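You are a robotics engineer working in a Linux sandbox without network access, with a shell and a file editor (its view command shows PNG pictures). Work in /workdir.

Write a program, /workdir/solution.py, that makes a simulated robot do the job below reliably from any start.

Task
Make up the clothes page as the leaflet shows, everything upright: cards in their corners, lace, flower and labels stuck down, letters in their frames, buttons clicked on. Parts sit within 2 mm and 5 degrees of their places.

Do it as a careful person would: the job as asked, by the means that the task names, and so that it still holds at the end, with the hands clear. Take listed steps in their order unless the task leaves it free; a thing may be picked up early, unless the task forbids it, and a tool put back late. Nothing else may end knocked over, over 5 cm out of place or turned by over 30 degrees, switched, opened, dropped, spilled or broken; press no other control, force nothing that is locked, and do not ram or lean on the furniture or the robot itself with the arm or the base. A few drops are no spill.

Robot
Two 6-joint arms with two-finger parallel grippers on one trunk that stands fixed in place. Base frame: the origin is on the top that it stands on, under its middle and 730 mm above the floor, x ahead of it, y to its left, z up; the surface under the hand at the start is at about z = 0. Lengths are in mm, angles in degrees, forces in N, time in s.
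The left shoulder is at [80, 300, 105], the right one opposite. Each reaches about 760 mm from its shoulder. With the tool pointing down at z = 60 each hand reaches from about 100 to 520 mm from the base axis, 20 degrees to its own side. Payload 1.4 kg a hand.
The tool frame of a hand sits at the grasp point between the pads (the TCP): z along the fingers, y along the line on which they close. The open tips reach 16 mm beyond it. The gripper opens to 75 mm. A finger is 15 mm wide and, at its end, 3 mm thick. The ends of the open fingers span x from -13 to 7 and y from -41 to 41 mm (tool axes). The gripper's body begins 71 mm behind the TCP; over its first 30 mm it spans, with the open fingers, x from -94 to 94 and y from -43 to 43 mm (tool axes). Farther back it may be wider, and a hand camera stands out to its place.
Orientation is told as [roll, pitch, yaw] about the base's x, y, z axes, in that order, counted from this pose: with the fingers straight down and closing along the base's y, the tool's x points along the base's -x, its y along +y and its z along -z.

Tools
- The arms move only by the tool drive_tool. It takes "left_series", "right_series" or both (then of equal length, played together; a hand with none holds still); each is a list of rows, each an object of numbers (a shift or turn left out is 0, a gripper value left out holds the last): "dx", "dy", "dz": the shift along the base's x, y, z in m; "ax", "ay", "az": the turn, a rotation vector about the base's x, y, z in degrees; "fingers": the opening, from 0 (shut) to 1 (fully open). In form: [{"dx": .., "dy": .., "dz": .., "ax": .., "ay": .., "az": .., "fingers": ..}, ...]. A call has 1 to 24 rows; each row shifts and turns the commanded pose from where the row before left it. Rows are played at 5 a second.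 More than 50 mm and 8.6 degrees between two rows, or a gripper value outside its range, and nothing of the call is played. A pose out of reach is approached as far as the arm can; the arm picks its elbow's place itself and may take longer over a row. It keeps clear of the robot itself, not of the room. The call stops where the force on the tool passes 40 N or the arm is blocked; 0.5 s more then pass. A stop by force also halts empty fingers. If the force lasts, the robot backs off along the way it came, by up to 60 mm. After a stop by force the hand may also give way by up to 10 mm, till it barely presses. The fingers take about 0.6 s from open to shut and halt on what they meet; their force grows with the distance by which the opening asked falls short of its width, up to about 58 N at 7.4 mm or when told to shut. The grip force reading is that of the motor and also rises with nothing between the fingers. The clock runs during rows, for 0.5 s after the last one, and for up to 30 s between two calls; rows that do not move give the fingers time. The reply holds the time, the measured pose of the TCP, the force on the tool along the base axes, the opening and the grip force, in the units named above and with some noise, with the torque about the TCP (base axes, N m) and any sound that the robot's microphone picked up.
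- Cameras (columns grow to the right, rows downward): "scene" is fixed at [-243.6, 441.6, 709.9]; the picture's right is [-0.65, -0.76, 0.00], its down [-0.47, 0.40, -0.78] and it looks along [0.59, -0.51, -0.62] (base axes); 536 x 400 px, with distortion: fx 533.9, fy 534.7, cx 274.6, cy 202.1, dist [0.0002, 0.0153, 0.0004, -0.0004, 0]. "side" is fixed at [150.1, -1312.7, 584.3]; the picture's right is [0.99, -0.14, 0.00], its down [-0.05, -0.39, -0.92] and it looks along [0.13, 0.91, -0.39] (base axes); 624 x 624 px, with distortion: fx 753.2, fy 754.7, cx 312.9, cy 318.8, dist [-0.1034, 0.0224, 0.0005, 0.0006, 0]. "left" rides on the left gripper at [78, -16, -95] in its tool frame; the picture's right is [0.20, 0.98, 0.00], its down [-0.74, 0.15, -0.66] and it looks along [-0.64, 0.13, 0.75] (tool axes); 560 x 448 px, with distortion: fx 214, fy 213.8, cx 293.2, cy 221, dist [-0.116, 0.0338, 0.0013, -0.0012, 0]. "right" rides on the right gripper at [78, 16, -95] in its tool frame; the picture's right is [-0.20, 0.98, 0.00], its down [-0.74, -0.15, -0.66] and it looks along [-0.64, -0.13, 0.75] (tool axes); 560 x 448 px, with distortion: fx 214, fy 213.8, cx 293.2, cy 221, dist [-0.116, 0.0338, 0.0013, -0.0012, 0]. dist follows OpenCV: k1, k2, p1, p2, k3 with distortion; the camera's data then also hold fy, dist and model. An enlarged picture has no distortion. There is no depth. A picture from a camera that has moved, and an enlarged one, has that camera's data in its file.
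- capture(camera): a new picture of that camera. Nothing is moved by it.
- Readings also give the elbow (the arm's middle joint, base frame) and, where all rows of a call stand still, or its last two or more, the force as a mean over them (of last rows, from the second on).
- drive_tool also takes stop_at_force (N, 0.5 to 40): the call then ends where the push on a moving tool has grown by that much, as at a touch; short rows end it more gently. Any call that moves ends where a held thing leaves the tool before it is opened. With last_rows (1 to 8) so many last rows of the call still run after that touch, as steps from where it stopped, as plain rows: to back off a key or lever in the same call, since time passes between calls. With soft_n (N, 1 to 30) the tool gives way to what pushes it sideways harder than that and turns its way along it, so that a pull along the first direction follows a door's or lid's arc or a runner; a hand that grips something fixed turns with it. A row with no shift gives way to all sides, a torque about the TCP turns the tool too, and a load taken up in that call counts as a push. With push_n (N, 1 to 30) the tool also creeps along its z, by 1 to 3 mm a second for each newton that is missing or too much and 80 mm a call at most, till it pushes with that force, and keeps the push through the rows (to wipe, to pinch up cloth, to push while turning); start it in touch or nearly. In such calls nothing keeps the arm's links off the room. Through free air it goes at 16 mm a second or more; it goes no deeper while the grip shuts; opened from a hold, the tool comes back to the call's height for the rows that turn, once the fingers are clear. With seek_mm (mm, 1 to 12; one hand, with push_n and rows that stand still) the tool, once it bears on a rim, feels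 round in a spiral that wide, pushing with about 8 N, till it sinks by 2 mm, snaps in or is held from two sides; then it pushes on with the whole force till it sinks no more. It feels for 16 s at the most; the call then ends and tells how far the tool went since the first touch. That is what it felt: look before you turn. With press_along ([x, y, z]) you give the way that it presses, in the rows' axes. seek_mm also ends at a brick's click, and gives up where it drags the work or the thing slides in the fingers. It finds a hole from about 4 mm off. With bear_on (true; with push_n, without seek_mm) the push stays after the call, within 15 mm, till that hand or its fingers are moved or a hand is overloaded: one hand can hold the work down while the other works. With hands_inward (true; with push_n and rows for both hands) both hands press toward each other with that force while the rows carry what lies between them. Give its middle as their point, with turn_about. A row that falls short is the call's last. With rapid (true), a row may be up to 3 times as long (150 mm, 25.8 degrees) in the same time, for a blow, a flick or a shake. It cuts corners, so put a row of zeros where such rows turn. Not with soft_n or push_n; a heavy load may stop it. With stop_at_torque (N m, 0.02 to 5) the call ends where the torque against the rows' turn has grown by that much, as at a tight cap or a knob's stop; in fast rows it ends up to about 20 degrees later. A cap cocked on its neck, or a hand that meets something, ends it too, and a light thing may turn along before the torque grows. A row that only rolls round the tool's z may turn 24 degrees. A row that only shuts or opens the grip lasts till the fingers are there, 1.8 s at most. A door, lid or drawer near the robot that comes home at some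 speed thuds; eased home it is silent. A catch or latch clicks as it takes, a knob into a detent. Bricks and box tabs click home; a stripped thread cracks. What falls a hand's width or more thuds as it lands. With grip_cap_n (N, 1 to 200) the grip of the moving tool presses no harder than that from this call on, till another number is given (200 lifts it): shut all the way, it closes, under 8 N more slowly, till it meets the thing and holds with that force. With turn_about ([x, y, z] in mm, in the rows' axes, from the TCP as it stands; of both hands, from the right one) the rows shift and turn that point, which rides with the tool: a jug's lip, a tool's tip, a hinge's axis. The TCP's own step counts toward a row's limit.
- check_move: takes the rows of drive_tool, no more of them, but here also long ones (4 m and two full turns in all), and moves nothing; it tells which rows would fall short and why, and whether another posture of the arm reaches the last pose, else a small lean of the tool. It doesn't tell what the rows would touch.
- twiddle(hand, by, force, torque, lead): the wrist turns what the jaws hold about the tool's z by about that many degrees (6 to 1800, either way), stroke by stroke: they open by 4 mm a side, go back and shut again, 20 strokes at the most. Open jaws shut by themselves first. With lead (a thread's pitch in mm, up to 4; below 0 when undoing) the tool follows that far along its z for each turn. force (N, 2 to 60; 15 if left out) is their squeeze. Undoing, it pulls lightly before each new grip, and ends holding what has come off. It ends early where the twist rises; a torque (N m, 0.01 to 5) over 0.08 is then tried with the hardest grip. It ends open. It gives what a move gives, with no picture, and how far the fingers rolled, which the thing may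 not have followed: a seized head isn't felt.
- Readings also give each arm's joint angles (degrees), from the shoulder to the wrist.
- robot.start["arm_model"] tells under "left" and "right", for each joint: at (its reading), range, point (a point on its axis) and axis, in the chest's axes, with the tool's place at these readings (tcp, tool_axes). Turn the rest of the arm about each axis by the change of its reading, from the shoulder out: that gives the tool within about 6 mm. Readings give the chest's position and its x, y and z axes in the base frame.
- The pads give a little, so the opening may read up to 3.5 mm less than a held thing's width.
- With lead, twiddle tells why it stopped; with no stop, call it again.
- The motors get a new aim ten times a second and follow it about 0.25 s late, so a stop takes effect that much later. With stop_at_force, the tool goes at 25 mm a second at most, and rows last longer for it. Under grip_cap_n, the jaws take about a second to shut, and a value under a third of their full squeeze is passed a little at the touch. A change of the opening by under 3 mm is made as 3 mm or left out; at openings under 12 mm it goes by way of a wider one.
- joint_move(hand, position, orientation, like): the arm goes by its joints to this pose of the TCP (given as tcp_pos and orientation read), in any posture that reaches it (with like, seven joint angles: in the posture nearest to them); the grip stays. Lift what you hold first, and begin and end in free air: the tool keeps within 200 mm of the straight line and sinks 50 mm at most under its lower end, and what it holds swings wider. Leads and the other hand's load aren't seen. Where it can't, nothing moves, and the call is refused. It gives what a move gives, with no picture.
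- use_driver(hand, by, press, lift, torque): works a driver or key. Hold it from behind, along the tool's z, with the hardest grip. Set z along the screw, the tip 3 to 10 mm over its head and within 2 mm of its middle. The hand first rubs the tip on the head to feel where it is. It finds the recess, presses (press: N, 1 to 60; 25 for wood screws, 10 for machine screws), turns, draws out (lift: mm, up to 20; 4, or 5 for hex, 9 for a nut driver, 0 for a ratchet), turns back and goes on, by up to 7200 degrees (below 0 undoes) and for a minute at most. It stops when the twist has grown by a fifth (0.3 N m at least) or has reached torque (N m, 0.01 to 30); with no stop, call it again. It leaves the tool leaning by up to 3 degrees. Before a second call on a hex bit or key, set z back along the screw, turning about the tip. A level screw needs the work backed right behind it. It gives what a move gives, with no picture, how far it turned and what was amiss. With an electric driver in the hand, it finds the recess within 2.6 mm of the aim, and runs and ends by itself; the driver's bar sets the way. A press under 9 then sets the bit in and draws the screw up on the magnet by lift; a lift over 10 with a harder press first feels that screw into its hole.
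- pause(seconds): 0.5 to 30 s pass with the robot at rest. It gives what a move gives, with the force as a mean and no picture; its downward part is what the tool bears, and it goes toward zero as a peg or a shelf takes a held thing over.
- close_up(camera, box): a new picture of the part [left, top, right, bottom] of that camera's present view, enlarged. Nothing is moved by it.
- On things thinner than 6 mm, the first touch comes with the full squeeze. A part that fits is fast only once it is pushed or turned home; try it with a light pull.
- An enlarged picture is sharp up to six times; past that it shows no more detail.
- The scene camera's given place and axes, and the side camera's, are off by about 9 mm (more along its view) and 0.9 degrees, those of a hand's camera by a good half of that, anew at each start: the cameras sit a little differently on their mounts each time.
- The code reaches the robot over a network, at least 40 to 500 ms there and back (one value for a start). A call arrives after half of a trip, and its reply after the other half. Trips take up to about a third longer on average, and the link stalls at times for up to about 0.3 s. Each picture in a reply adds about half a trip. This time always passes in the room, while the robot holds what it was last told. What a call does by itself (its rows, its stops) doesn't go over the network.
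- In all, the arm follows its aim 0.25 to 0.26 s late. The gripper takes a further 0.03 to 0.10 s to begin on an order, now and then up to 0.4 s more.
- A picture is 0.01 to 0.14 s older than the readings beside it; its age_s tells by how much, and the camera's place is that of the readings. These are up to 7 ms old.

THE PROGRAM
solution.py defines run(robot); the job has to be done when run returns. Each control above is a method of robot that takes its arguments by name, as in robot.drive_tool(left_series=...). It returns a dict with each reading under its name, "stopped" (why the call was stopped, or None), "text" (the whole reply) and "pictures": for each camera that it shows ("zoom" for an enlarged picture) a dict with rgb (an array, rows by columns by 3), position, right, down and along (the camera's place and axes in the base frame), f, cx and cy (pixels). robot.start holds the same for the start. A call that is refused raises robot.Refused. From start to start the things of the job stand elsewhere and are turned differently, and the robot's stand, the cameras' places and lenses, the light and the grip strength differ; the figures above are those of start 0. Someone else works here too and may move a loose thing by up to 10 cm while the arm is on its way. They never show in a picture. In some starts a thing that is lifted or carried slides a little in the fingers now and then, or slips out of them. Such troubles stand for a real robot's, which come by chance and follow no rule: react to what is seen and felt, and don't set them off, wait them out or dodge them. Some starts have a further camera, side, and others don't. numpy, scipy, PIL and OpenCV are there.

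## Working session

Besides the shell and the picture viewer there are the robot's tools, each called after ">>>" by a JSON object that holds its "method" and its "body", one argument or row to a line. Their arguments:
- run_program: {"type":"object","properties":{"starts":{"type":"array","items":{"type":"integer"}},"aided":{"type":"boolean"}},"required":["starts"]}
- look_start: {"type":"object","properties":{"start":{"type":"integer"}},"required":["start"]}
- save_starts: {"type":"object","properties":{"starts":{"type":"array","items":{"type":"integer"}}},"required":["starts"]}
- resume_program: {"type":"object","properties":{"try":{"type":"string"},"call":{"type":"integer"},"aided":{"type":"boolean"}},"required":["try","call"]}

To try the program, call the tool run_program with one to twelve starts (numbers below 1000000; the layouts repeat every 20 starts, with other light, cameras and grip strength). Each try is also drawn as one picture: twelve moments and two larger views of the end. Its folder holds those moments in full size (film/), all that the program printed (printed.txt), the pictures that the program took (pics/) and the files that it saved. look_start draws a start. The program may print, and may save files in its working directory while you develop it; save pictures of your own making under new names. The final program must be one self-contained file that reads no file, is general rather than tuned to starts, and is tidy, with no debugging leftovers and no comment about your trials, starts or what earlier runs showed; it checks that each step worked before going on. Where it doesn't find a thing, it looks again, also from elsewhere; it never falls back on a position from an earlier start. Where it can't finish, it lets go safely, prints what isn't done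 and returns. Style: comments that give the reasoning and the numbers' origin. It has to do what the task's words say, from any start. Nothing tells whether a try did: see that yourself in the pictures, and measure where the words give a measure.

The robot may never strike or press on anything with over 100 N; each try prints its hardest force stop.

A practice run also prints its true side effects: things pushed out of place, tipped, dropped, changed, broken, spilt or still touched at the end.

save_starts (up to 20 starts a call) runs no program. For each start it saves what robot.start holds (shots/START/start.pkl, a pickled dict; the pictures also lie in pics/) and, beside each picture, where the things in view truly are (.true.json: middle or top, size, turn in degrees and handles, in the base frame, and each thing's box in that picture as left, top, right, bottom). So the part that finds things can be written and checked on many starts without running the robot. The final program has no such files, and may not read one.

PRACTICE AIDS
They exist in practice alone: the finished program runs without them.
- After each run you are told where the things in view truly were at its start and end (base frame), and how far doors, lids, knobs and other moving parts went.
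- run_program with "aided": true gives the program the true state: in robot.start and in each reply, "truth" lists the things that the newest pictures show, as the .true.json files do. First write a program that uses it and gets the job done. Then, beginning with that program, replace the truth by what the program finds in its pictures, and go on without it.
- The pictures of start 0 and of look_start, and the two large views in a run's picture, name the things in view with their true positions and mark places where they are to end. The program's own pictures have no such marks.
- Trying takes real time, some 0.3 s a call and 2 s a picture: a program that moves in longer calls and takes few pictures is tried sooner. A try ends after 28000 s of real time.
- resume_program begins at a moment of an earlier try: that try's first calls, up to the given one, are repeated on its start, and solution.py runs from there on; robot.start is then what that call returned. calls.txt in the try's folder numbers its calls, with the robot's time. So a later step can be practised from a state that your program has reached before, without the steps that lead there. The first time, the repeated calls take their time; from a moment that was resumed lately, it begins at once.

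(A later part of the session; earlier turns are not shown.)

View /workdir/v/scenes0.png

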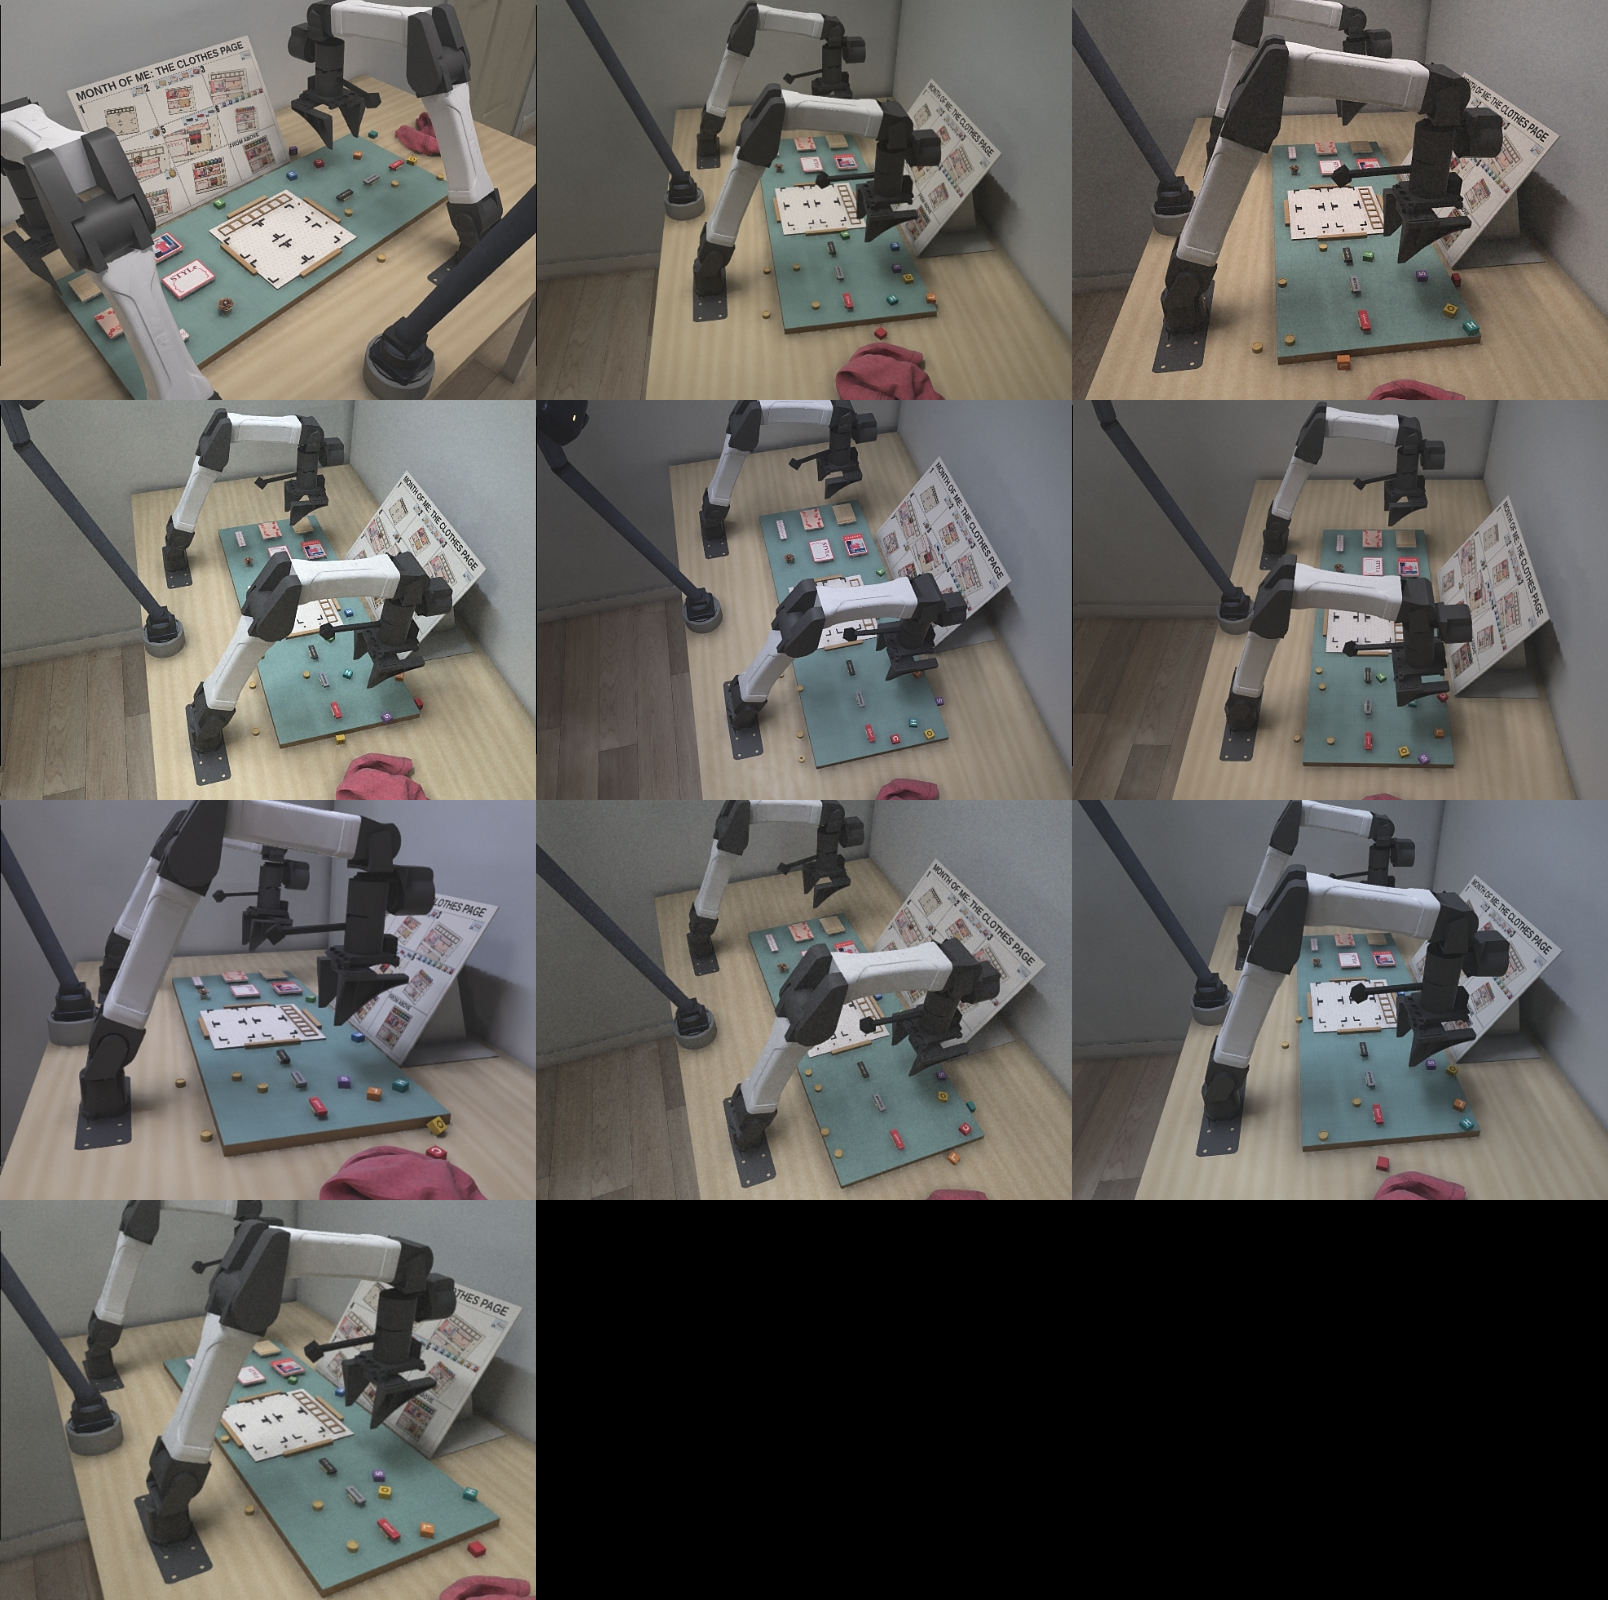

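View /workdir/v/scenes1.png

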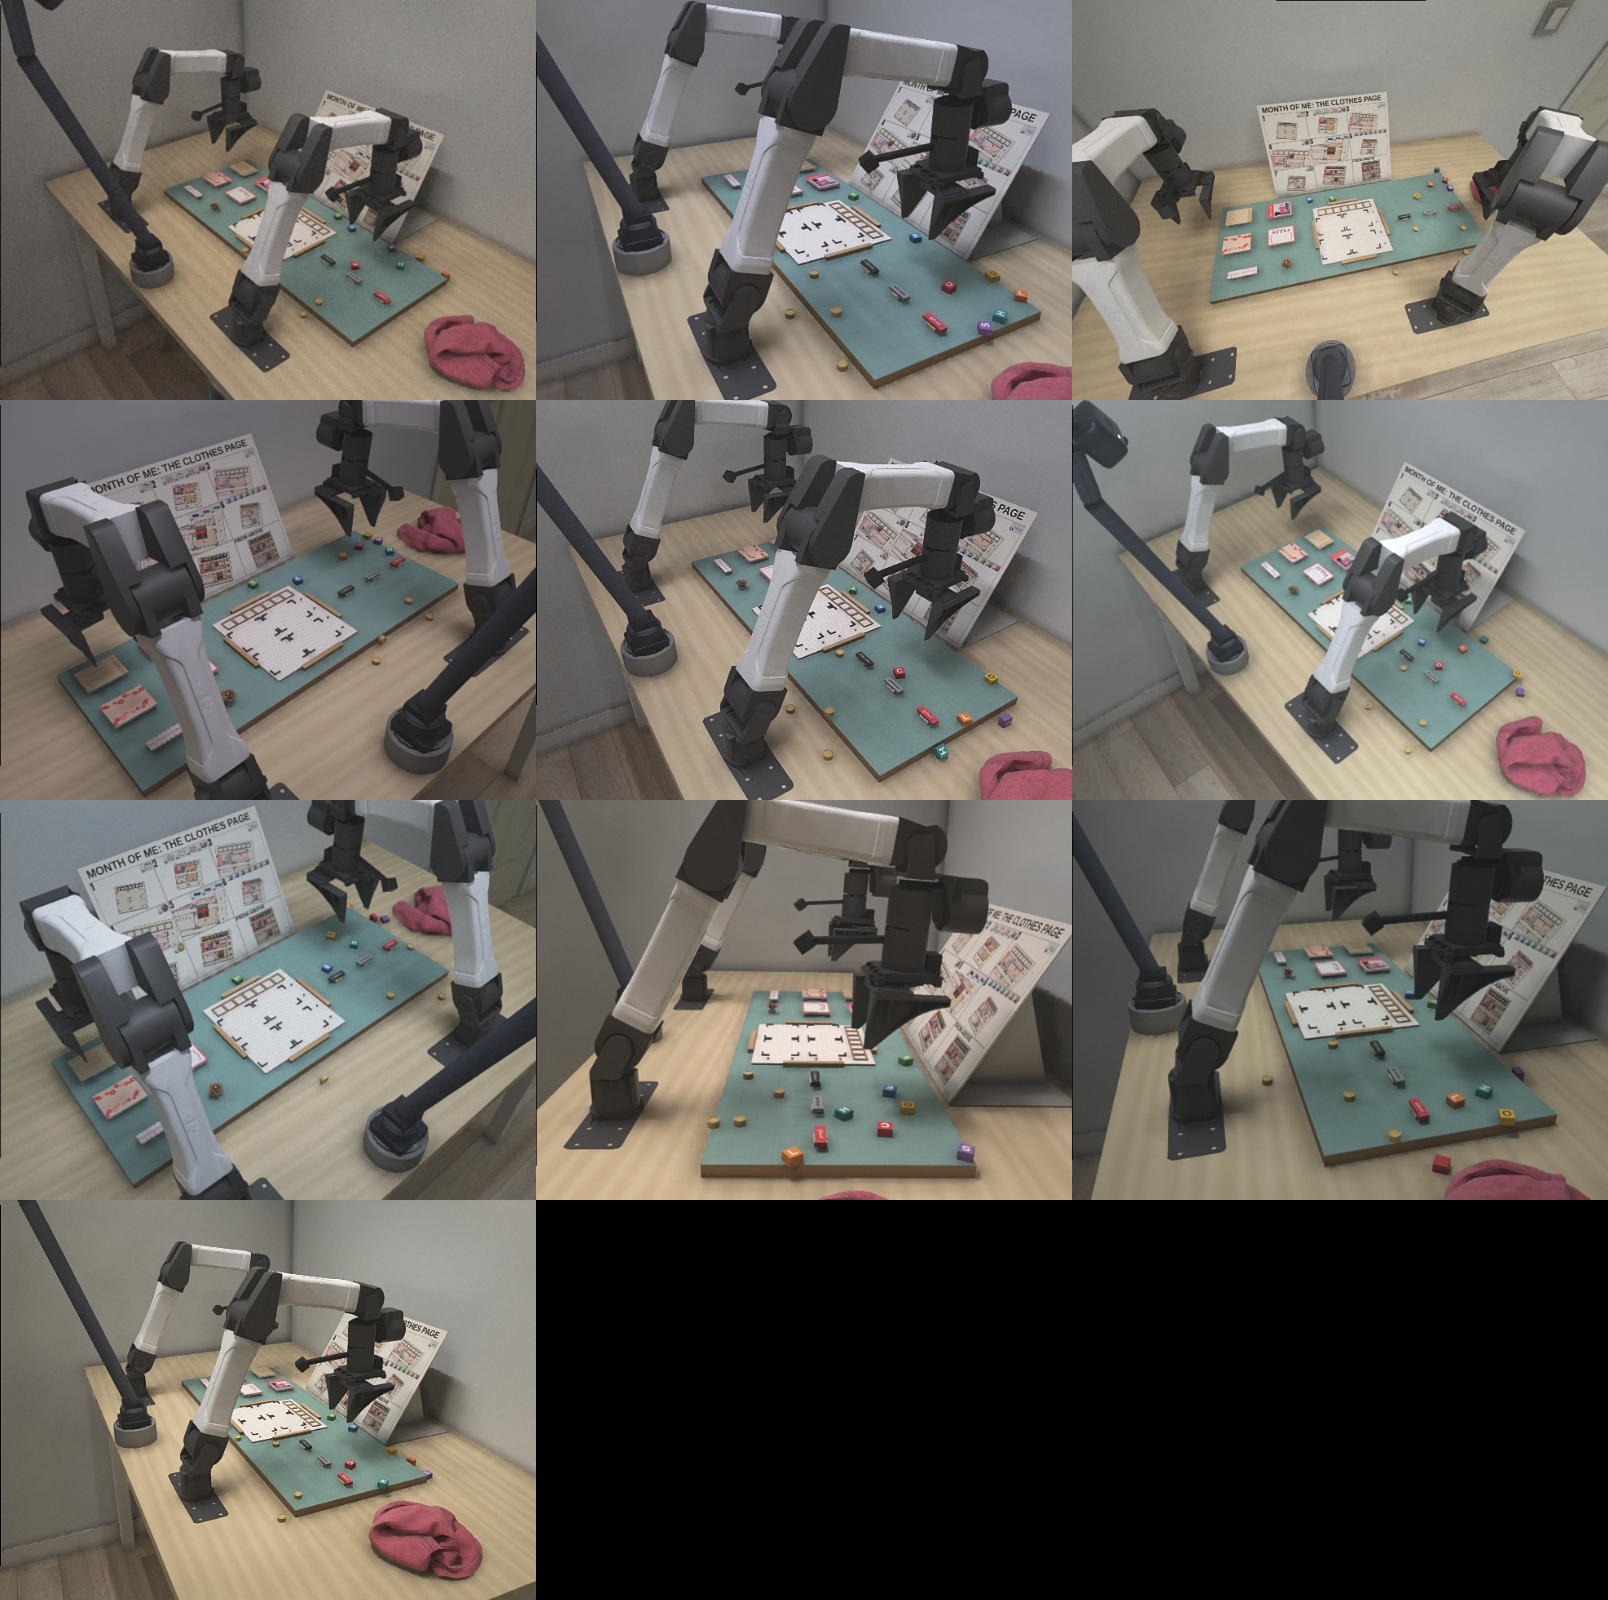

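```bash
cd /workdir; python3 -c "
import json
for i in range(20):
    th={}
    for c in ['scene','left','right','side']:
        for t in json.load(open(f'shots/{i}/pics/000_{c}.true.json'))['things']:
            th[(t['name'],tuple(t['centre']))]=t
    print(i,len(th),' '.join(f\"{t['name'].split()[0][:3]}({t['centre'][0]:.0f},{t['centre'][1]:.0f},{t['centre'][2]:.0f}|{t['yaw']:.0f}{'' if t['tilt']==0 else ' T%d'%t['tilt']})\" for t in th.values()))
"
```

```text
0 16 out(453,135,28|-90) flo(353,260,28|-90) sty(353,135,28|-90) bra(453,260,28|-90) lac(258,240,27|-90) pea(258,125,33|-90) clo(338,-330,28|-90) clo(338,-415,28|-90) clo(338,-245,28|-90) let(461,-291,24|74) let(425,-382,24|-59) let(327,-458,24|11) let(490,-32,24|-87) let(482,-505,6|-175 T180) let(466,-212,24|-100) let(557,-300,9|71 T90)
1 16 out(453,135,28|-90) flo(353,260,28|-90) sty(353,135,28|-90) bra(453,260,28|-90) lac(258,240,27|-90) pea(258,125,33|-90) clo(338,-330,28|-90) clo(338,-415,28|-90) clo(338,-245,28|-90) let(388,-490,6|-57 T180) let(509,-431,24|76) let(480,-368,24|6) let(379,-200,24|-77) let(429,-423,24|19) let(484,-258,24|179) let(466,-331,24|87)
2 16 out(453,185,28|-90) flo(353,310,28|-90) sty(353,185,28|-90) bra(453,310,28|-90) lac(258,290,27|-90) pea(258,175,33|-90) clo(338,-280,28|-90) clo(338,-365,28|-90) clo(338,-195,28|-90) let(525,-270,9|-121 T90) let(297,-425,9|-102 T90) let(480,-359,24|-42) let(377,-199,24|-113) let(499,-398,24|13) let(494,-148,24|-104) let(460,-268,24|86)
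3 16 out(453,235,28|-90) flo(353,360,28|-90) sty(353,235,28|-90) bra(453,360,28|-90) lac(258,340,27|-90) pea(258,225,33|-90) clo(338,-230,28|-90) clo(338,-315,28|-90) clo(338,-145,28|-90) let(522,-332,9|-88 T90) let(506,-261,24|63) let(328,-374,9|-5 T90) let(392,-108,24|-145) let(396,-225,24|-41) let(465,-37,24|92) let(436,-357,24|106)
4 16 out(453,135,28|-90) flo(353,260,28|-90) sty(353,135,28|-90) bra(453,260,28|-90) lac(258,240,27|-90) pea(258,125,33|-90) clo(338,-330,28|-90) clo(338,-415,28|-90) clo(338,-245,28|-90) let(390,-440,24|-88) let(493,-295,24|120) let(468,-446,24|12) let(496,25,24|121) let(442,-412,24|74) let(478,-191,24|-75) let(524,-368,6|-90)
5 16 out(453,185,28|-90) flo(353,310,28|-90) sty(353,185,28|-90) bra(453,310,28|-90) lac(258,290,27|-90) pea(258,175,33|-90) clo(338,-280,28|-90) clo(338,-365,28|-90) clo(338,-195,28|-90) let(505,-250,24|127) let(488,-343,24|-94) let(411,-388,24|109) let(369,-198,24|-146) let(437,-266,24|-100) let(408,-197,24|-106) let(451,-403,24|-150)
6 16 out(453,135,28|-90) flo(353,260,28|-90) sty(353,135,28|-90) bra(453,260,28|-90) lac(258,240,27|-90) pea(258,125,33|-90) clo(338,-330,28|-90) clo(338,-415,28|-90) clo(338,-245,28|-90) let(451,-526,6|-159) let(429,-396,24|146) let(484,-473,10|119 T40) let(484,48,24|-136) let(478,-381,24|32) let(494,-189,24|109) let(402,-350,24|-18)
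7 16 out(453,135,28|-90) flo(353,260,28|-90) sty(353,135,28|-90) bra(453,260,28|-90) lac(258,240,27|-90) pea(258,125,33|-90) clo(338,-330,28|-90) clo(338,-415,28|-90) clo(338,-245,28|-90) let(478,-438,24|111) let(433,-477,6|-65) let(472,-360,24|-33) let(494,-124,24|22) let(524,-394,9|-47 T90) let(463,-50,24|-77) let(496,-313,24|76)
8 16 out(453,185,28|-90) flo(353,310,28|-90) sty(353,185,28|-90) bra(453,310,28|-90) lac(258,290,27|-90) pea(258,175,33|-90) clo(338,-280,28|-90) clo(338,-365,28|-90) clo(338,-195,28|-90) let(332,-448,6|-23 T180) let(491,-358,24|140) let(506,-271,24|-138) let(478,-95,24|38) let(489,-400,24|-154) let(465,7,24|174) let(468,-250,24|-94)
9 16 out(453,85,28|-90) flo(353,210,28|-90) sty(353,85,28|-90) bra(453,210,28|-90) lac(258,190,27|-90) pea(258,75,33|-90) clo(338,-380,28|-90) clo(338,-465,28|-90) clo(338,-295,28|-90) let(443,-535,6|88 T180) let(389,-488,24|-131) let(385,-392,24|-41) let(435,21,24|-144) let(504,-454,24|31) let(502,-74,24|115) let(402,-352,24|-116)
10 16 out(453,135,28|-90) flo(353,260,28|-90) sty(353,135,28|-90) bra(453,260,28|-90) lac(258,240,27|-90) pea(258,125,33|-90) clo(338,-330,28|-90) clo(338,-415,28|-90) clo(338,-245,28|-90) let(375,-298,24|51) let(525,-445,9|91 T90) let(540,-362,6|-69 T180) let(493,-120,24|-16) let(458,-366,24|-61) let(481,-184,24|158) let(494,-307,24|55)
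11 16 out(453,135,28|-90) flo(353,260,28|-90) sty(353,135,28|-90) bra(453,260,28|-90) lac(258,240,27|-90) clo(338,-330,28|-90) clo(338,-415,28|-90) clo(338,-245,28|-90) let(422,-352,24|103) let(507,-423,24|-46) let(510,-361,24|82) let(476,27,24|14) let(438,-445,24|31) let(478,-195,24|-9) let(397,-455,24|51) sna(245,-214,23|126)
12 16 out(453,85,28|-90) flo(353,210,28|-90) sty(353,85,28|-90) bra(453,210,28|-90) lac(258,190,27|-90) pea(258,75,33|-90) clo(338,-380,28|-90) clo(338,-465,28|-90) clo(338,-295,28|-90) let(463,-501,24|-127) let(455,-440,24|-119) let(412,-369,24|-55) let(464,-88,24|-65) let(536,-509,9|69 T90) let(478,-14,24|12) let(423,-499,24|81)
13 16 out(453,185,28|-90) flo(353,310,28|-90) sty(353,185,28|-90) bra(453,310,28|-90) lac(258,290,27|-90) pea(258,175,33|-90) clo(338,-280,28|-90) clo(338,-365,28|-90) clo(338,-195,28|-90) let(445,-353,24|30) let(441,-291,24|-32) let(465,-405,24|10) let(491,-64,24|-80) let(382,-390,24|-127) let(438,-147,24|-103) let(431,-406,24|-76)
14 16 out(453,135,28|-90) flo(353,260,28|-90) sty(353,135,28|-90) bra(453,260,28|-90) lac(258,240,27|-90) pea(258,125,33|-90) clo(338,-330,28|-90) clo(338,-415,28|-90) clo(338,-245,28|-90) let(371,-307,24|-23) let(387,-451,24|-12) let(502,-407,24|-90) let(472,-27,24|134) let(317,-470,10|-90 T37) let(476,-121,24|170) let(456,-481,9|-35 T90)
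15 16 out(453,85,28|-90) flo(353,210,28|-90) sty(353,85,28|-90) bra(453,210,28|-90) lac(258,190,27|-90) pea(258,75,33|-90) clo(338,-380,28|-90) clo(338,-465,28|-90) clo(338,-295,28|-90) let(377,-367,24|-135) let(463,-370,24|-95) let(503,-507,24|119) let(479,-157,24|-132) let(542,-376,6|96 T180) let(400,-287,24|26) let(479,-539,6|-51 T180)
16 16 out(453,185,28|-90) flo(353,310,28|-90) sty(353,185,28|-90) bra(453,310,28|-90) lac(258,290,27|-90) pea(258,175,33|-90) clo(338,-280,28|-90) clo(338,-365,28|-90) clo(338,-195,28|-90) let(447,-430,9|169 T90) let(520,-418,6|-147) let(450,-285,24|128) let(467,-26,24|10) let(394,-305,24|-145) let(373,-200,24|-78) let(429,-452,6|72 T180)
17 16 out(453,135,28|-90) flo(353,260,28|-90) sty(353,135,28|-90) bra(453,260,28|-90) lac(258,240,27|-90) pea(258,125,33|-90) clo(338,-330,28|-90) clo(338,-415,28|-90) clo(338,-245,28|-90) let(419,-392,24|173) let(305,-454,24|35) let(459,-334,24|176) let(491,-162,24|-58) let(372,-350,24|-139) let(444,-281,24|162) let(504,-445,24|155)
18 16 out(453,135,28|-90) flo(353,260,28|-90) sty(353,135,28|-90) bra(453,260,28|-90) lac(258,240,27|-90) pea(258,125,33|-90) clo(338,-330,28|-90) clo(338,-415,28|-90) clo(338,-245,28|-90) let(334,-497,6|144 T180) let(394,-406,24|-78) let(440,-456,24|159) let(497,-100,24|-137) let(442,-395,24|40) let(470,-46,24|-113) let(525,-347,9|40 T90)
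19 16 out(453,135,28|-90) flo(353,260,28|-90) sty(353,135,28|-90) bra(453,260,28|-90) lac(258,240,27|-90) pea(258,125,33|-90) clo(338,-330,28|-90) clo(338,-415,28|-90) clo(338,-245,28|-90) let(383,-364,24|-157) let(528,-387,9|141 T90) let(503,-347,24|8) let(475,-129,24|-52) let(401,-457,24|38) let(488,-210,24|-149) let(526,-441,6|-171)
```

```bash
cd /workdir; cat > solution.py <<'EOF'
import time, pickle
def run(robot):
    t=time.time()
    print([a for a in dir(robot) if not a.startswith('_')])
    for cam,box in [('scene',[180,85,325,200]),('scene',[235,190,330,270]),('scene',[140,190,240,290]),('scene',[180,90,255,146]),('scene',[245,90,320,146]),('scene',[185,140,260,196]),('scene',[248,135,323,191])]:
        r=robot.close_up(camera=cam,box=box)
        print(time.time()-t, r['text'][:300], {k:({a:(b if a!='rgb' else b.shape) for a,b in p.items()}) for k,p in r['pictures'].items()}, list(r.keys()))
    r=robot.capture(camera='left')
    print(time.time()-t, r['text'], list(r['pictures']), list(r.keys()))
    r=robot.drive_tool(left_series=[{'dz':0.01}])
    print(time.time()-t, r['text'], list(r['pictures']), list(r.keys()))
    r=robot.pause(seconds=0.5)
    print(time.time()-t, r['text'], list(r['pictures']), list(r.keys()))
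    r=robot.check_move(left_series=[{'dz':0.01},{'dx':0.5}])
    print(time.time()-t, r)
EOF
```

```text
(no output)
```

>>> {"method": "run_program", "body": {
  "starts": [12],
  "aided": true
}}

```text
start 12: the program ran to its end; ended at 7 s after 11 calls; force stops 0; side effects: none; picture: runs/002_start12/film.png
truly, at the start (base frame, mm): outfit card middle [453.0, 85.0, 28.0], turned -90.0 degrees; floral card middle [353.0, 210.0, 28.0], turned -90.0 degrees; style card middle [353.0, 85.0, 28.0], turned -90.0 degrees; brands card middle [453.0, 210.0, 28.0], turned -90.0 degrees; lace trim middle [258.0, 190.0, 27.0], turned -90.0 degrees; peach flower middle [258.0, 75.0, 33.0], turned -90.0 degrees; clothing label middle [338.0, -380.0, 28.0], turned -90.0 degrees; clothing label middle [338.0, -465.0, 28.0], turned -90.0 degrees; clothing label middle [338.0, -295.0, 28.0], turned -90.0 degrees; letter tile middle [463.0, -501.0, 24.0], turned -127.0 degrees; letter tile middle [455.0, -440.0, 24.0], turned -119.0 degrees; letter tile middle [412.0, -369.0, 24.0], turned -55.0 degrees; letter tile middle [464.0, -88.0, 24.0], turned -65.0 degrees; letter tile middle [536.0, -509.0, 9.0], turned 69.0 degrees; letter tile middle [478.0, -14.0, 24.0], turned 12.0 degrees; letter tile middle [423.0, -499.0, 24.0], turned 81.0 degrees
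truly, at the end (base frame, mm): outfit card middle [453.0, 85.0, 28.0], turned -90.0 degrees; floral card middle [353.0, 210.0, 28.0], turned -90.0 degrees; style card middle [353.0, 85.0, 28.0], turned -90.0 degrees; brands card middle [453.0, 210.0, 28.0], turned -90.0 degrees; lace trim middle [258.0, 190.0, 27.0], turned -90.0 degrees; peach flower middle [258.0, 75.0, 33.0], turned -90.0 degrees; clothing label middle [338.0, -380.0, 28.0], turned -90.0 degrees; clothing label middle [338.0, -465.0, 28.0], turned -90.0 degrees; clothing label middle [338.0, -295.0, 28.0], turned -90.0 degrees; letter tile middle [463.0, -501.0, 24.0], turned -127.0 degrees; letter tile middle [455.0, -440.0, 24.0], turned -119.0 degrees; letter tile middle [412.0, -369.0, 24.0], turned -55.0 degrees; letter tile middle [464.0, -88.0, 24.0], turned -65.0 degrees; letter tile middle [536.0, -509.0, 9.0], turned 69.0 degrees; letter tile middle [478.0, -14.0, 24.0], turned 12.0 degrees; letter tile middle [423.0, -499.0, 24.0], turned 81.0 degrees
 short by 476.0 mm and 0.0 degrees; no clear posture reaches the last pose from here)', 'left hand would fall short': 'row 2 (row 2: joint 4 at its end (1 is at the shoulder); short by 476.0 mm and 0.0 degrees; no clear posture reaches the last pose from here)', 'truth': [{'name': 'outfit card', 'centre': [453.0, 85.0, 28.0], 'size': [76.0, 57.0, 5.0], 'yaw': -90.0, 'tilt': 0, 'foot_top_z': [25.0, 30.0]}, {'name': 'floral card', 'centre': [353.0, 210.0, 28.0], 'size': [76.0, 57.0, 5.0], 'yaw': -90.0, 'tilt': 0, 'foot_top_z': [25.0, 30.0]}, {'name': 'style card', 'centre': [353.0, 85.0, 28.0], 'size': [76.0, 57.0, 5.0], 'yaw': -90.0, 'tilt': 0, 'foot_top_z': [25.0, 30.0]}, {'name': 'brands card', 'centre': [453.0, 210.0, 28.0], 'size': [76.0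, 57.0, 5.0], 'yaw': -90.0, 'tilt': 0, 'foot_top_z': [25.0, 30.0]}, {'name': 'lace trim', 'centre': [258.0, 190.0, 27.0], 'size': [74.0, 20.0, 4.0], 'yaw': -90.0, 'tilt': 0, 'foot_top_z': [25.0, 29.0]}, {'name': 'peach flower', 'centre': [258.0, 75.0, 33.0], 'size': [27.0, 27.0, 16.0], 'yaw': -90.0, 'tilt': 0, 'foot_top_z': [25.0, 42.0]}, {'name': 'clothing label', 'centre': [338.0, -380.0, 28.0], 'size': [40.0, 13.0, 6.0], 'yaw': -90.0, 'tilt': 0, 'foot_top_z': [25.0, 31.0]}, {'name': 'clothing label', 'centre': [338.0, -465.0, 28.0], 'size': [40.0, 13.0, 6.0], 'yaw': -90.0, 'tilt': 0, 'foot_top_z': [25.0, 31.0]}, {'name': 'clothing label', 'centre': [338.0, -295.0, 28.0], 'size': [40.0, 13.0, 6.0], 'yaw': -90.0, 'tilt': 0, 'foot_top_z': [25.0, 31.0]}, {'name': 'letter tile', 'centre': [463.0, -501.0, 24.0], 'size': [18.0, 18.0, 12.0], 'yaw': -127.0, 'tilt': 0, 'foot_top_z': [18.0, 30.0]}, {'name': 'letter tile', 'centre': [455.0, -440.0, 24.0], 'size': [18.0, 18.0, 12.0], 'yaw': -119.0, 'tilt': 0, 'foot_top_z': [18.0, 30.0]}, {'name': 'letter tile', 'centre': [412.0, -369.0, 24.0], 'size': [18.0, 18.0, 12.0], 'yaw': -55.0, 'tilt': 0, 'foot_top_z': [18.0, 30.0]}, {'name': 'letter tile', 'centre': [464.0, -88.0, 24.0], 'size': [18.0, 18.0, 12.0], 'yaw': -65.0, 'tilt': 0, 'foot_top_z': [18.0, 30.0]}, {'name': 'letter tile', 'centre': [536.0, -509.0, 9.0], 'size': [18.0, 18.0, 12.0], 'yaw': 69.0, 'tilt': 90, 'foot_top_z': [0.0, 18.0]}, {'name': 'letter tile', 'centre': [478.0, -14.0, 24.0], 'size': [18.0, 18.0, 12.0], 'yaw': 12.0, 'tilt': 0, 'foot_top_z': [18.0, 30.0]}, {'name': 'letter tile', 'centre': [423.0, -499.0, 24.0], 'size': [18.0, 18.0, 12.0], 'yaw': 81.0, 'tilt': 0, 'foot_top_z': [18.0, 30.0]}], 'pictures': {}}
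```

```bash
cd /workdir; ls runs/* runs/002_start12/*; cut -c1-900 runs/002_start12/printed.txt | grep -v "^right_\|^left_\|^chest" | head -60; cat runs/002_start12/calls.txt
```

```text
runs/002_start12/calls.txt
runs/002_start12/film.png
runs/002_start12/printed.txt
runs/002_start12/solution.py

runs/002_start12:
calls.txt
film
film.png
pics
printed.txt
solution.py

runs/002_start12/film:
00_0s.png
01_0s.png
02_0s.png
03_6s.png
04_6s.png
05_6s.png
06_6s.png
07_6s.png
08_6s.png
09_7s.png
10_7s.png
11_7s.png

runs/002_start12/pics:
000_left.json
000_left.png
000_right.json
000_right.png
000_scene.json
000_scene.png
000_side.json
000_side.png
001_zoom.json
001_zoom.png
002_zoom.json
002_zoom.png
003_zoom.json
003_zoom.png
004_zoom.json
004_zoom.png
005_zoom.json
005_zoom.png
006_zoom.json
006_zoom.png
007_zoom.json
007_zoom.png
008_left.json
008_left.png
['Refused', 'start']
0.494340181350708 3.45 times; it has an f, cx and cy of its own {'zoom': {'position': array([-75.7, -18.7, 632.9]), 'right': array([-0.2167, -0.9762,  0.    ]), 'down': array([-0.7365,  0.1635, -0.6564]), 'along': array([ 0.6408, -0.1423, -0.7544]), 'f': 835.6, 'cx': 343.8, 'cy': 402.8, 'age_s': 0.035, 'rgb': (396, 536, 3)}} ['stopped', 'text', '3.45 times; it has an f, cx and cy of its own', 'truth', 'pictures']
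1.0997469425201416 4.95 times; it has an f, cx and cy of its own {'zoom': {'position': array([-75.7, -18.7, 632.9]), 'right': array([-0.2167, -0.9762,  0.    ]), 'down': array([-0.7365,  0.1635, -0.6564]), 'along': array([ 0.6408, -0.1423, -0.7544]), 'f': 1200.2, 'cx': 228.7, 'cy': 59.9, 'age_s': 0.04, 'rgb': (396, 536, 3)}} ['stopped', 'text', '4.95 times; it has an f, cx and cy of its own', 'truth', 'pictures']
1.7189979553222656 3.96 times; it has an f, cx and cy of its own {'zoom': {'position': array([-75.7, -18.7, 632.9]), 'right': array([-0.2167, -0.9762,  0.    ]), 'down': array([-0.7365,  0.1635, -0.6564]), 'along': array([ 0.6408, -0.1423, -0.7544]), 'f': 960.5, 'cx': 602.6, 'cy': 47.8, 'age_s': 0.025, 'rgb': (396, 536, 3)}} ['stopped', 'text', '3.96 times; it has an f, cx and cy of its own', 'truth', 'pictures']
2.2808310985565186 7.08 times; it has an f, cx and cy of its own {'zoom': {'position': array([-75.7, -18.7, 632.9]), 'right': array([-0.2167, -0.9762,  0.    ]), 'down': array([-0.7365,  0.1635, -0.6564]), 'along': array([ 0.6408, -0.1423, -0.7544]), 'f': 1714.6, 'cx': 671.5, 'cy': 791.7, 'age_s': 0.033, 'rgb': (396, 536, 3)}} ['stopped', 'text', '7.08 times; it has an f, cx and cy of its own', 'truth', 'pictures']
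2.8287153244018555 7.08 times; it has an f, cx and cy of its own {'zoom': {'position': array([-75.7, -18.7, 632.9]), 'right': array([-0.2167, -0.9762,  0.    ]), 'down': array([-0.7365,  0.1635, -0.6564]), 'along': array([ 0.6408, -0.1423, -0.7544]), 'f': 1714.6, 'cx': 212.0, 'cy': 791.7, 'age_s': 0.028, 'rgb': (396, 536, 3)}} ['stopped', 'text', '7.08 times; it has an f, cx and cy of its own', 'truth', 'pictures']
3.5673787593841553 7.07 times; it has an f, cx and cy of its own {'zoom': {'position': array([-75.7, -18.7, 632.9]), 'right': array([-0.2167, -0.9762,  0.    ]), 'down': array([-0.7365,  0.1635, -0.6564]), 'along': array([ 0.6408, -0.1423, -0.7544]), 'f': 1712.1, 'cx': 635.8, 'cy': 438.3, 'age_s': 0.029, 'rgb': (396, 536, 3)}} ['stopped', 'text', '7.07 times; it has an f, cx and cy of its own', 'truth', 'pictures']
4.1503636837005615 7.07 times; it has an f, cx and cy of its own {'zoom': {'position': array([-75.7, -18.7, 632.9]), 'right': array([-0.2167, -0.9762,  0.    ]), 'down': array([-0.7365,  0.1635, -0.6564]), 'along': array([ 0.6408, -0.1423, -0.7544]), 'f': 1712.1, 'cx': 190.9, 'cy': 473.6, 'age_s': 0.024, 'rgb': (396, 536, 3)}} ['stopped', 'text', '7.07 times; it has an f, cx and cy of its own', 'truth', 'pictures']
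4.975985527038574 taken ['left'] ['stopped', 'text', 'taken', 'truth', 'pictures']
5.729791879653931 t: 4.8
left joints allow a turn about the tool's z of: [120.0, -120.0]
head pan, tilt: [-12.5, 49.0] [] ['stopped', 'text', 't', 'left_tcp_pos', 'left_orientation', 'left_force', 'left_moment', 'left_gripper_width', 'left_gripper_force', 'left_joint angles', 'left_elbow', 'right_tcp_pos', 'right_orientation', 'right_force', 'right_moment', 'right_gripper_width', 'right_gripper_force', 'right_joint angles', 'right_elbow', "left joints allow a turn about the tool's z of", 'chest position', 'chest axes', 'head pan, tilt', 'truth', 'pictures']
6.484482288360596 t: 6.1
head pan, tilt: [-12.5, 49.0] [] ['stopped', 'text', 't', 'left_tcp_pos', 'left_orientation', 'left_force', 'left_mean force', 'left_moment', 'left_gripper_width', 'left_gripper_force', 'left_joint angles', 'left_elbow', 'right_tcp_pos', 'right_orientation', 'right_force', 'right_mean force', 'right_moment', 'right_gripper_width', 'right_gripper_force', 'right_joint angles', 'right_elbow', 'chest position', 'chest axes', 'head pan, tilt', 'truth', 'pictures']
6.966482162475586 {'stopped': None, 'text': 'left hand would fall short: row 2 (row 2: joint 4 at its end (1 is at the shoulder); short by 476.0 mm and 0.0 degrees; no clear posture reaches the last pose from here)', 'left hand would fall short': 'row 2 (row 2: joint 4 at its end (1 is at the shoulder); short by 476.0 mm and 0.0 degrees; no clear posture reaches the last pose from here)', 'truth': [{'name': 'outfit card', 'centre': [453.0, 85.0, 28.0], 'size': [76.0, 57.0, 5.0], 'yaw': -90.0, 'tilt': 0, 'foot_top_z': [25.0, 30.0]}, {'name': 'floral card', 'centre': [353.0, 210.0, 28.0], 'size': [76.0, 57.0, 5.0], 'yaw': -90.0, 'tilt': 0, 'foot_top_z': [25.0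, 30.0]}, {'name': 'style card', 'centre': [353.0, 85.0, 28.0], 'size': [76.0, 57.0, 5.0], 'yaw': -90.0, 'tilt': 0, 'foot_top_z': [25.0, 30.0]}, {'name': 'brands card', 'centre': [453.0, 210.0, 28.0], 'size': [76.0, 57.0, 5.0], 'yaw': 
1 0.2 s close_up
2 0.6 s close_up
3 1.1 s close_up
4 1.7 s close_up
5 2.2 s close_up
6 2.7 s close_up
7 3.1 s close_up
8 3.6 s capture
9 4.8 s drive_tool
10 6.1 s pause
11 6.3 s check_move
```

View /workdir/runs/002_start12/film.png

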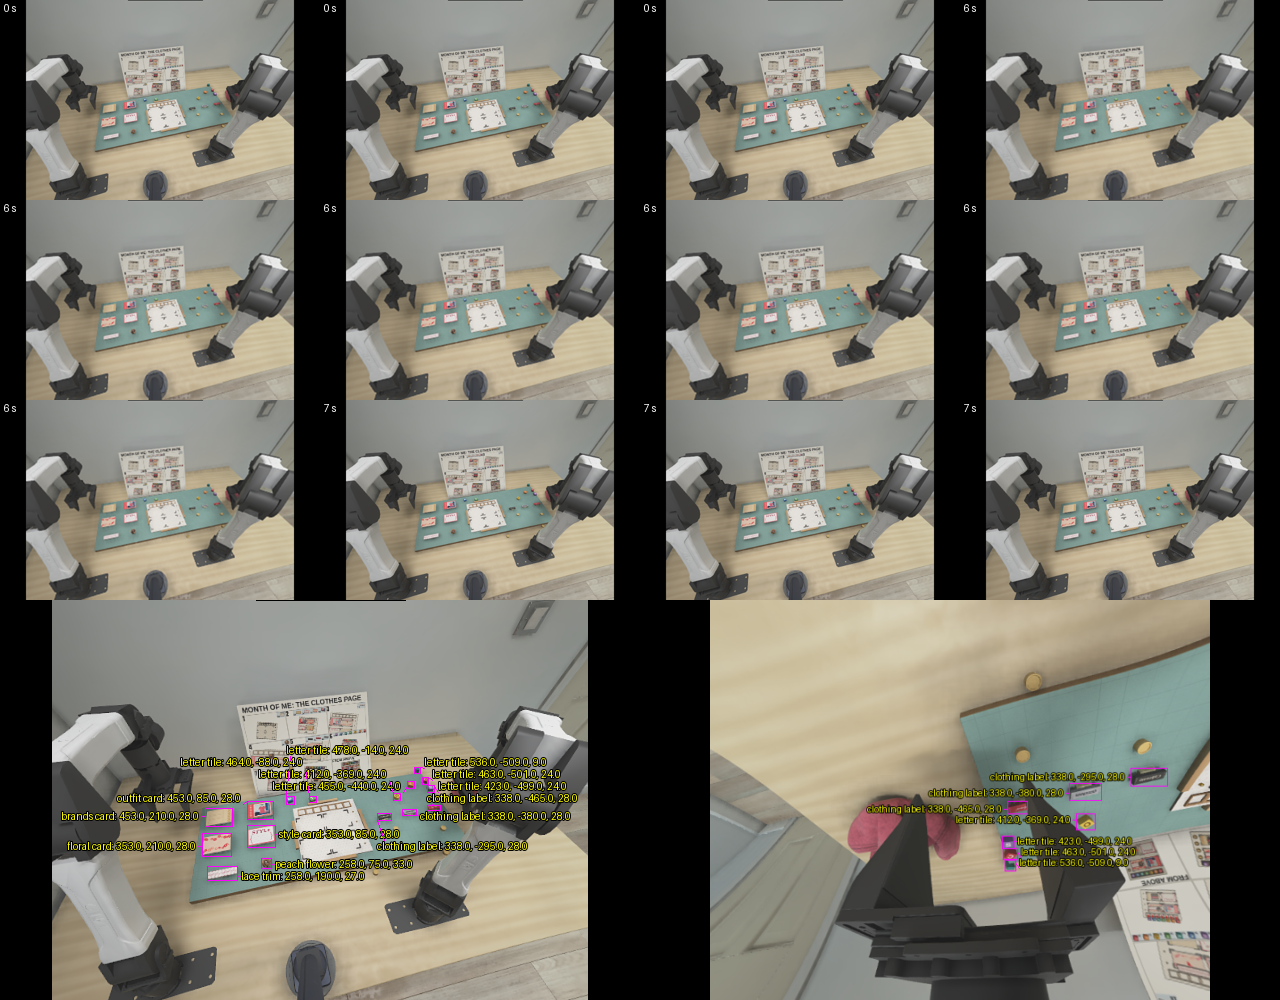

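```bash
cd /workdir; cat > mont.py <<'EOF'
import sys, cv2, numpy as np
def mont(files, cols, out, scale=1.0, label=True):
    ims=[cv2.imread(f) if isinstance(f,str) else f for f in files]
    ims=[cv2.resize(i,None,fx=scale,fy=scale,interpolation=cv2.INTER_AREA if scale<1 else cv2.INTER_CUBIC) for i in ims]
    h=max(i.shape[0] for i in ims); w=max(i.shape[1] for i in ims)
    rows=(len(ims)+cols-1)//cols
    o=np.zeros((rows*h,cols*w,3),np.uint8)
    for k,i in enumerate(ims):
        i=np.ascontiguousarray(i)
        if label and isinstance(files[k],str): cv2.putText(i,files[k].split('/')[-1][:-4],(3,12),0,0.4,(0,255,255),1)
        o[k//cols*h:k//cols*h+i.shape[0],k%cols*w:k%cols*w+i.shape[1]]=i
    cv2.imwrite(out,o)
if __name__=='__main__':
    mont(sys.argv[4:],int(sys.argv[2]),sys.argv[1],float(sys.argv[3]))
EOF
python3 mont.py v/a.png 2 1.3 runs/002_start12/pics/00[4567]_zoom.png
```

```text
(no output)
```

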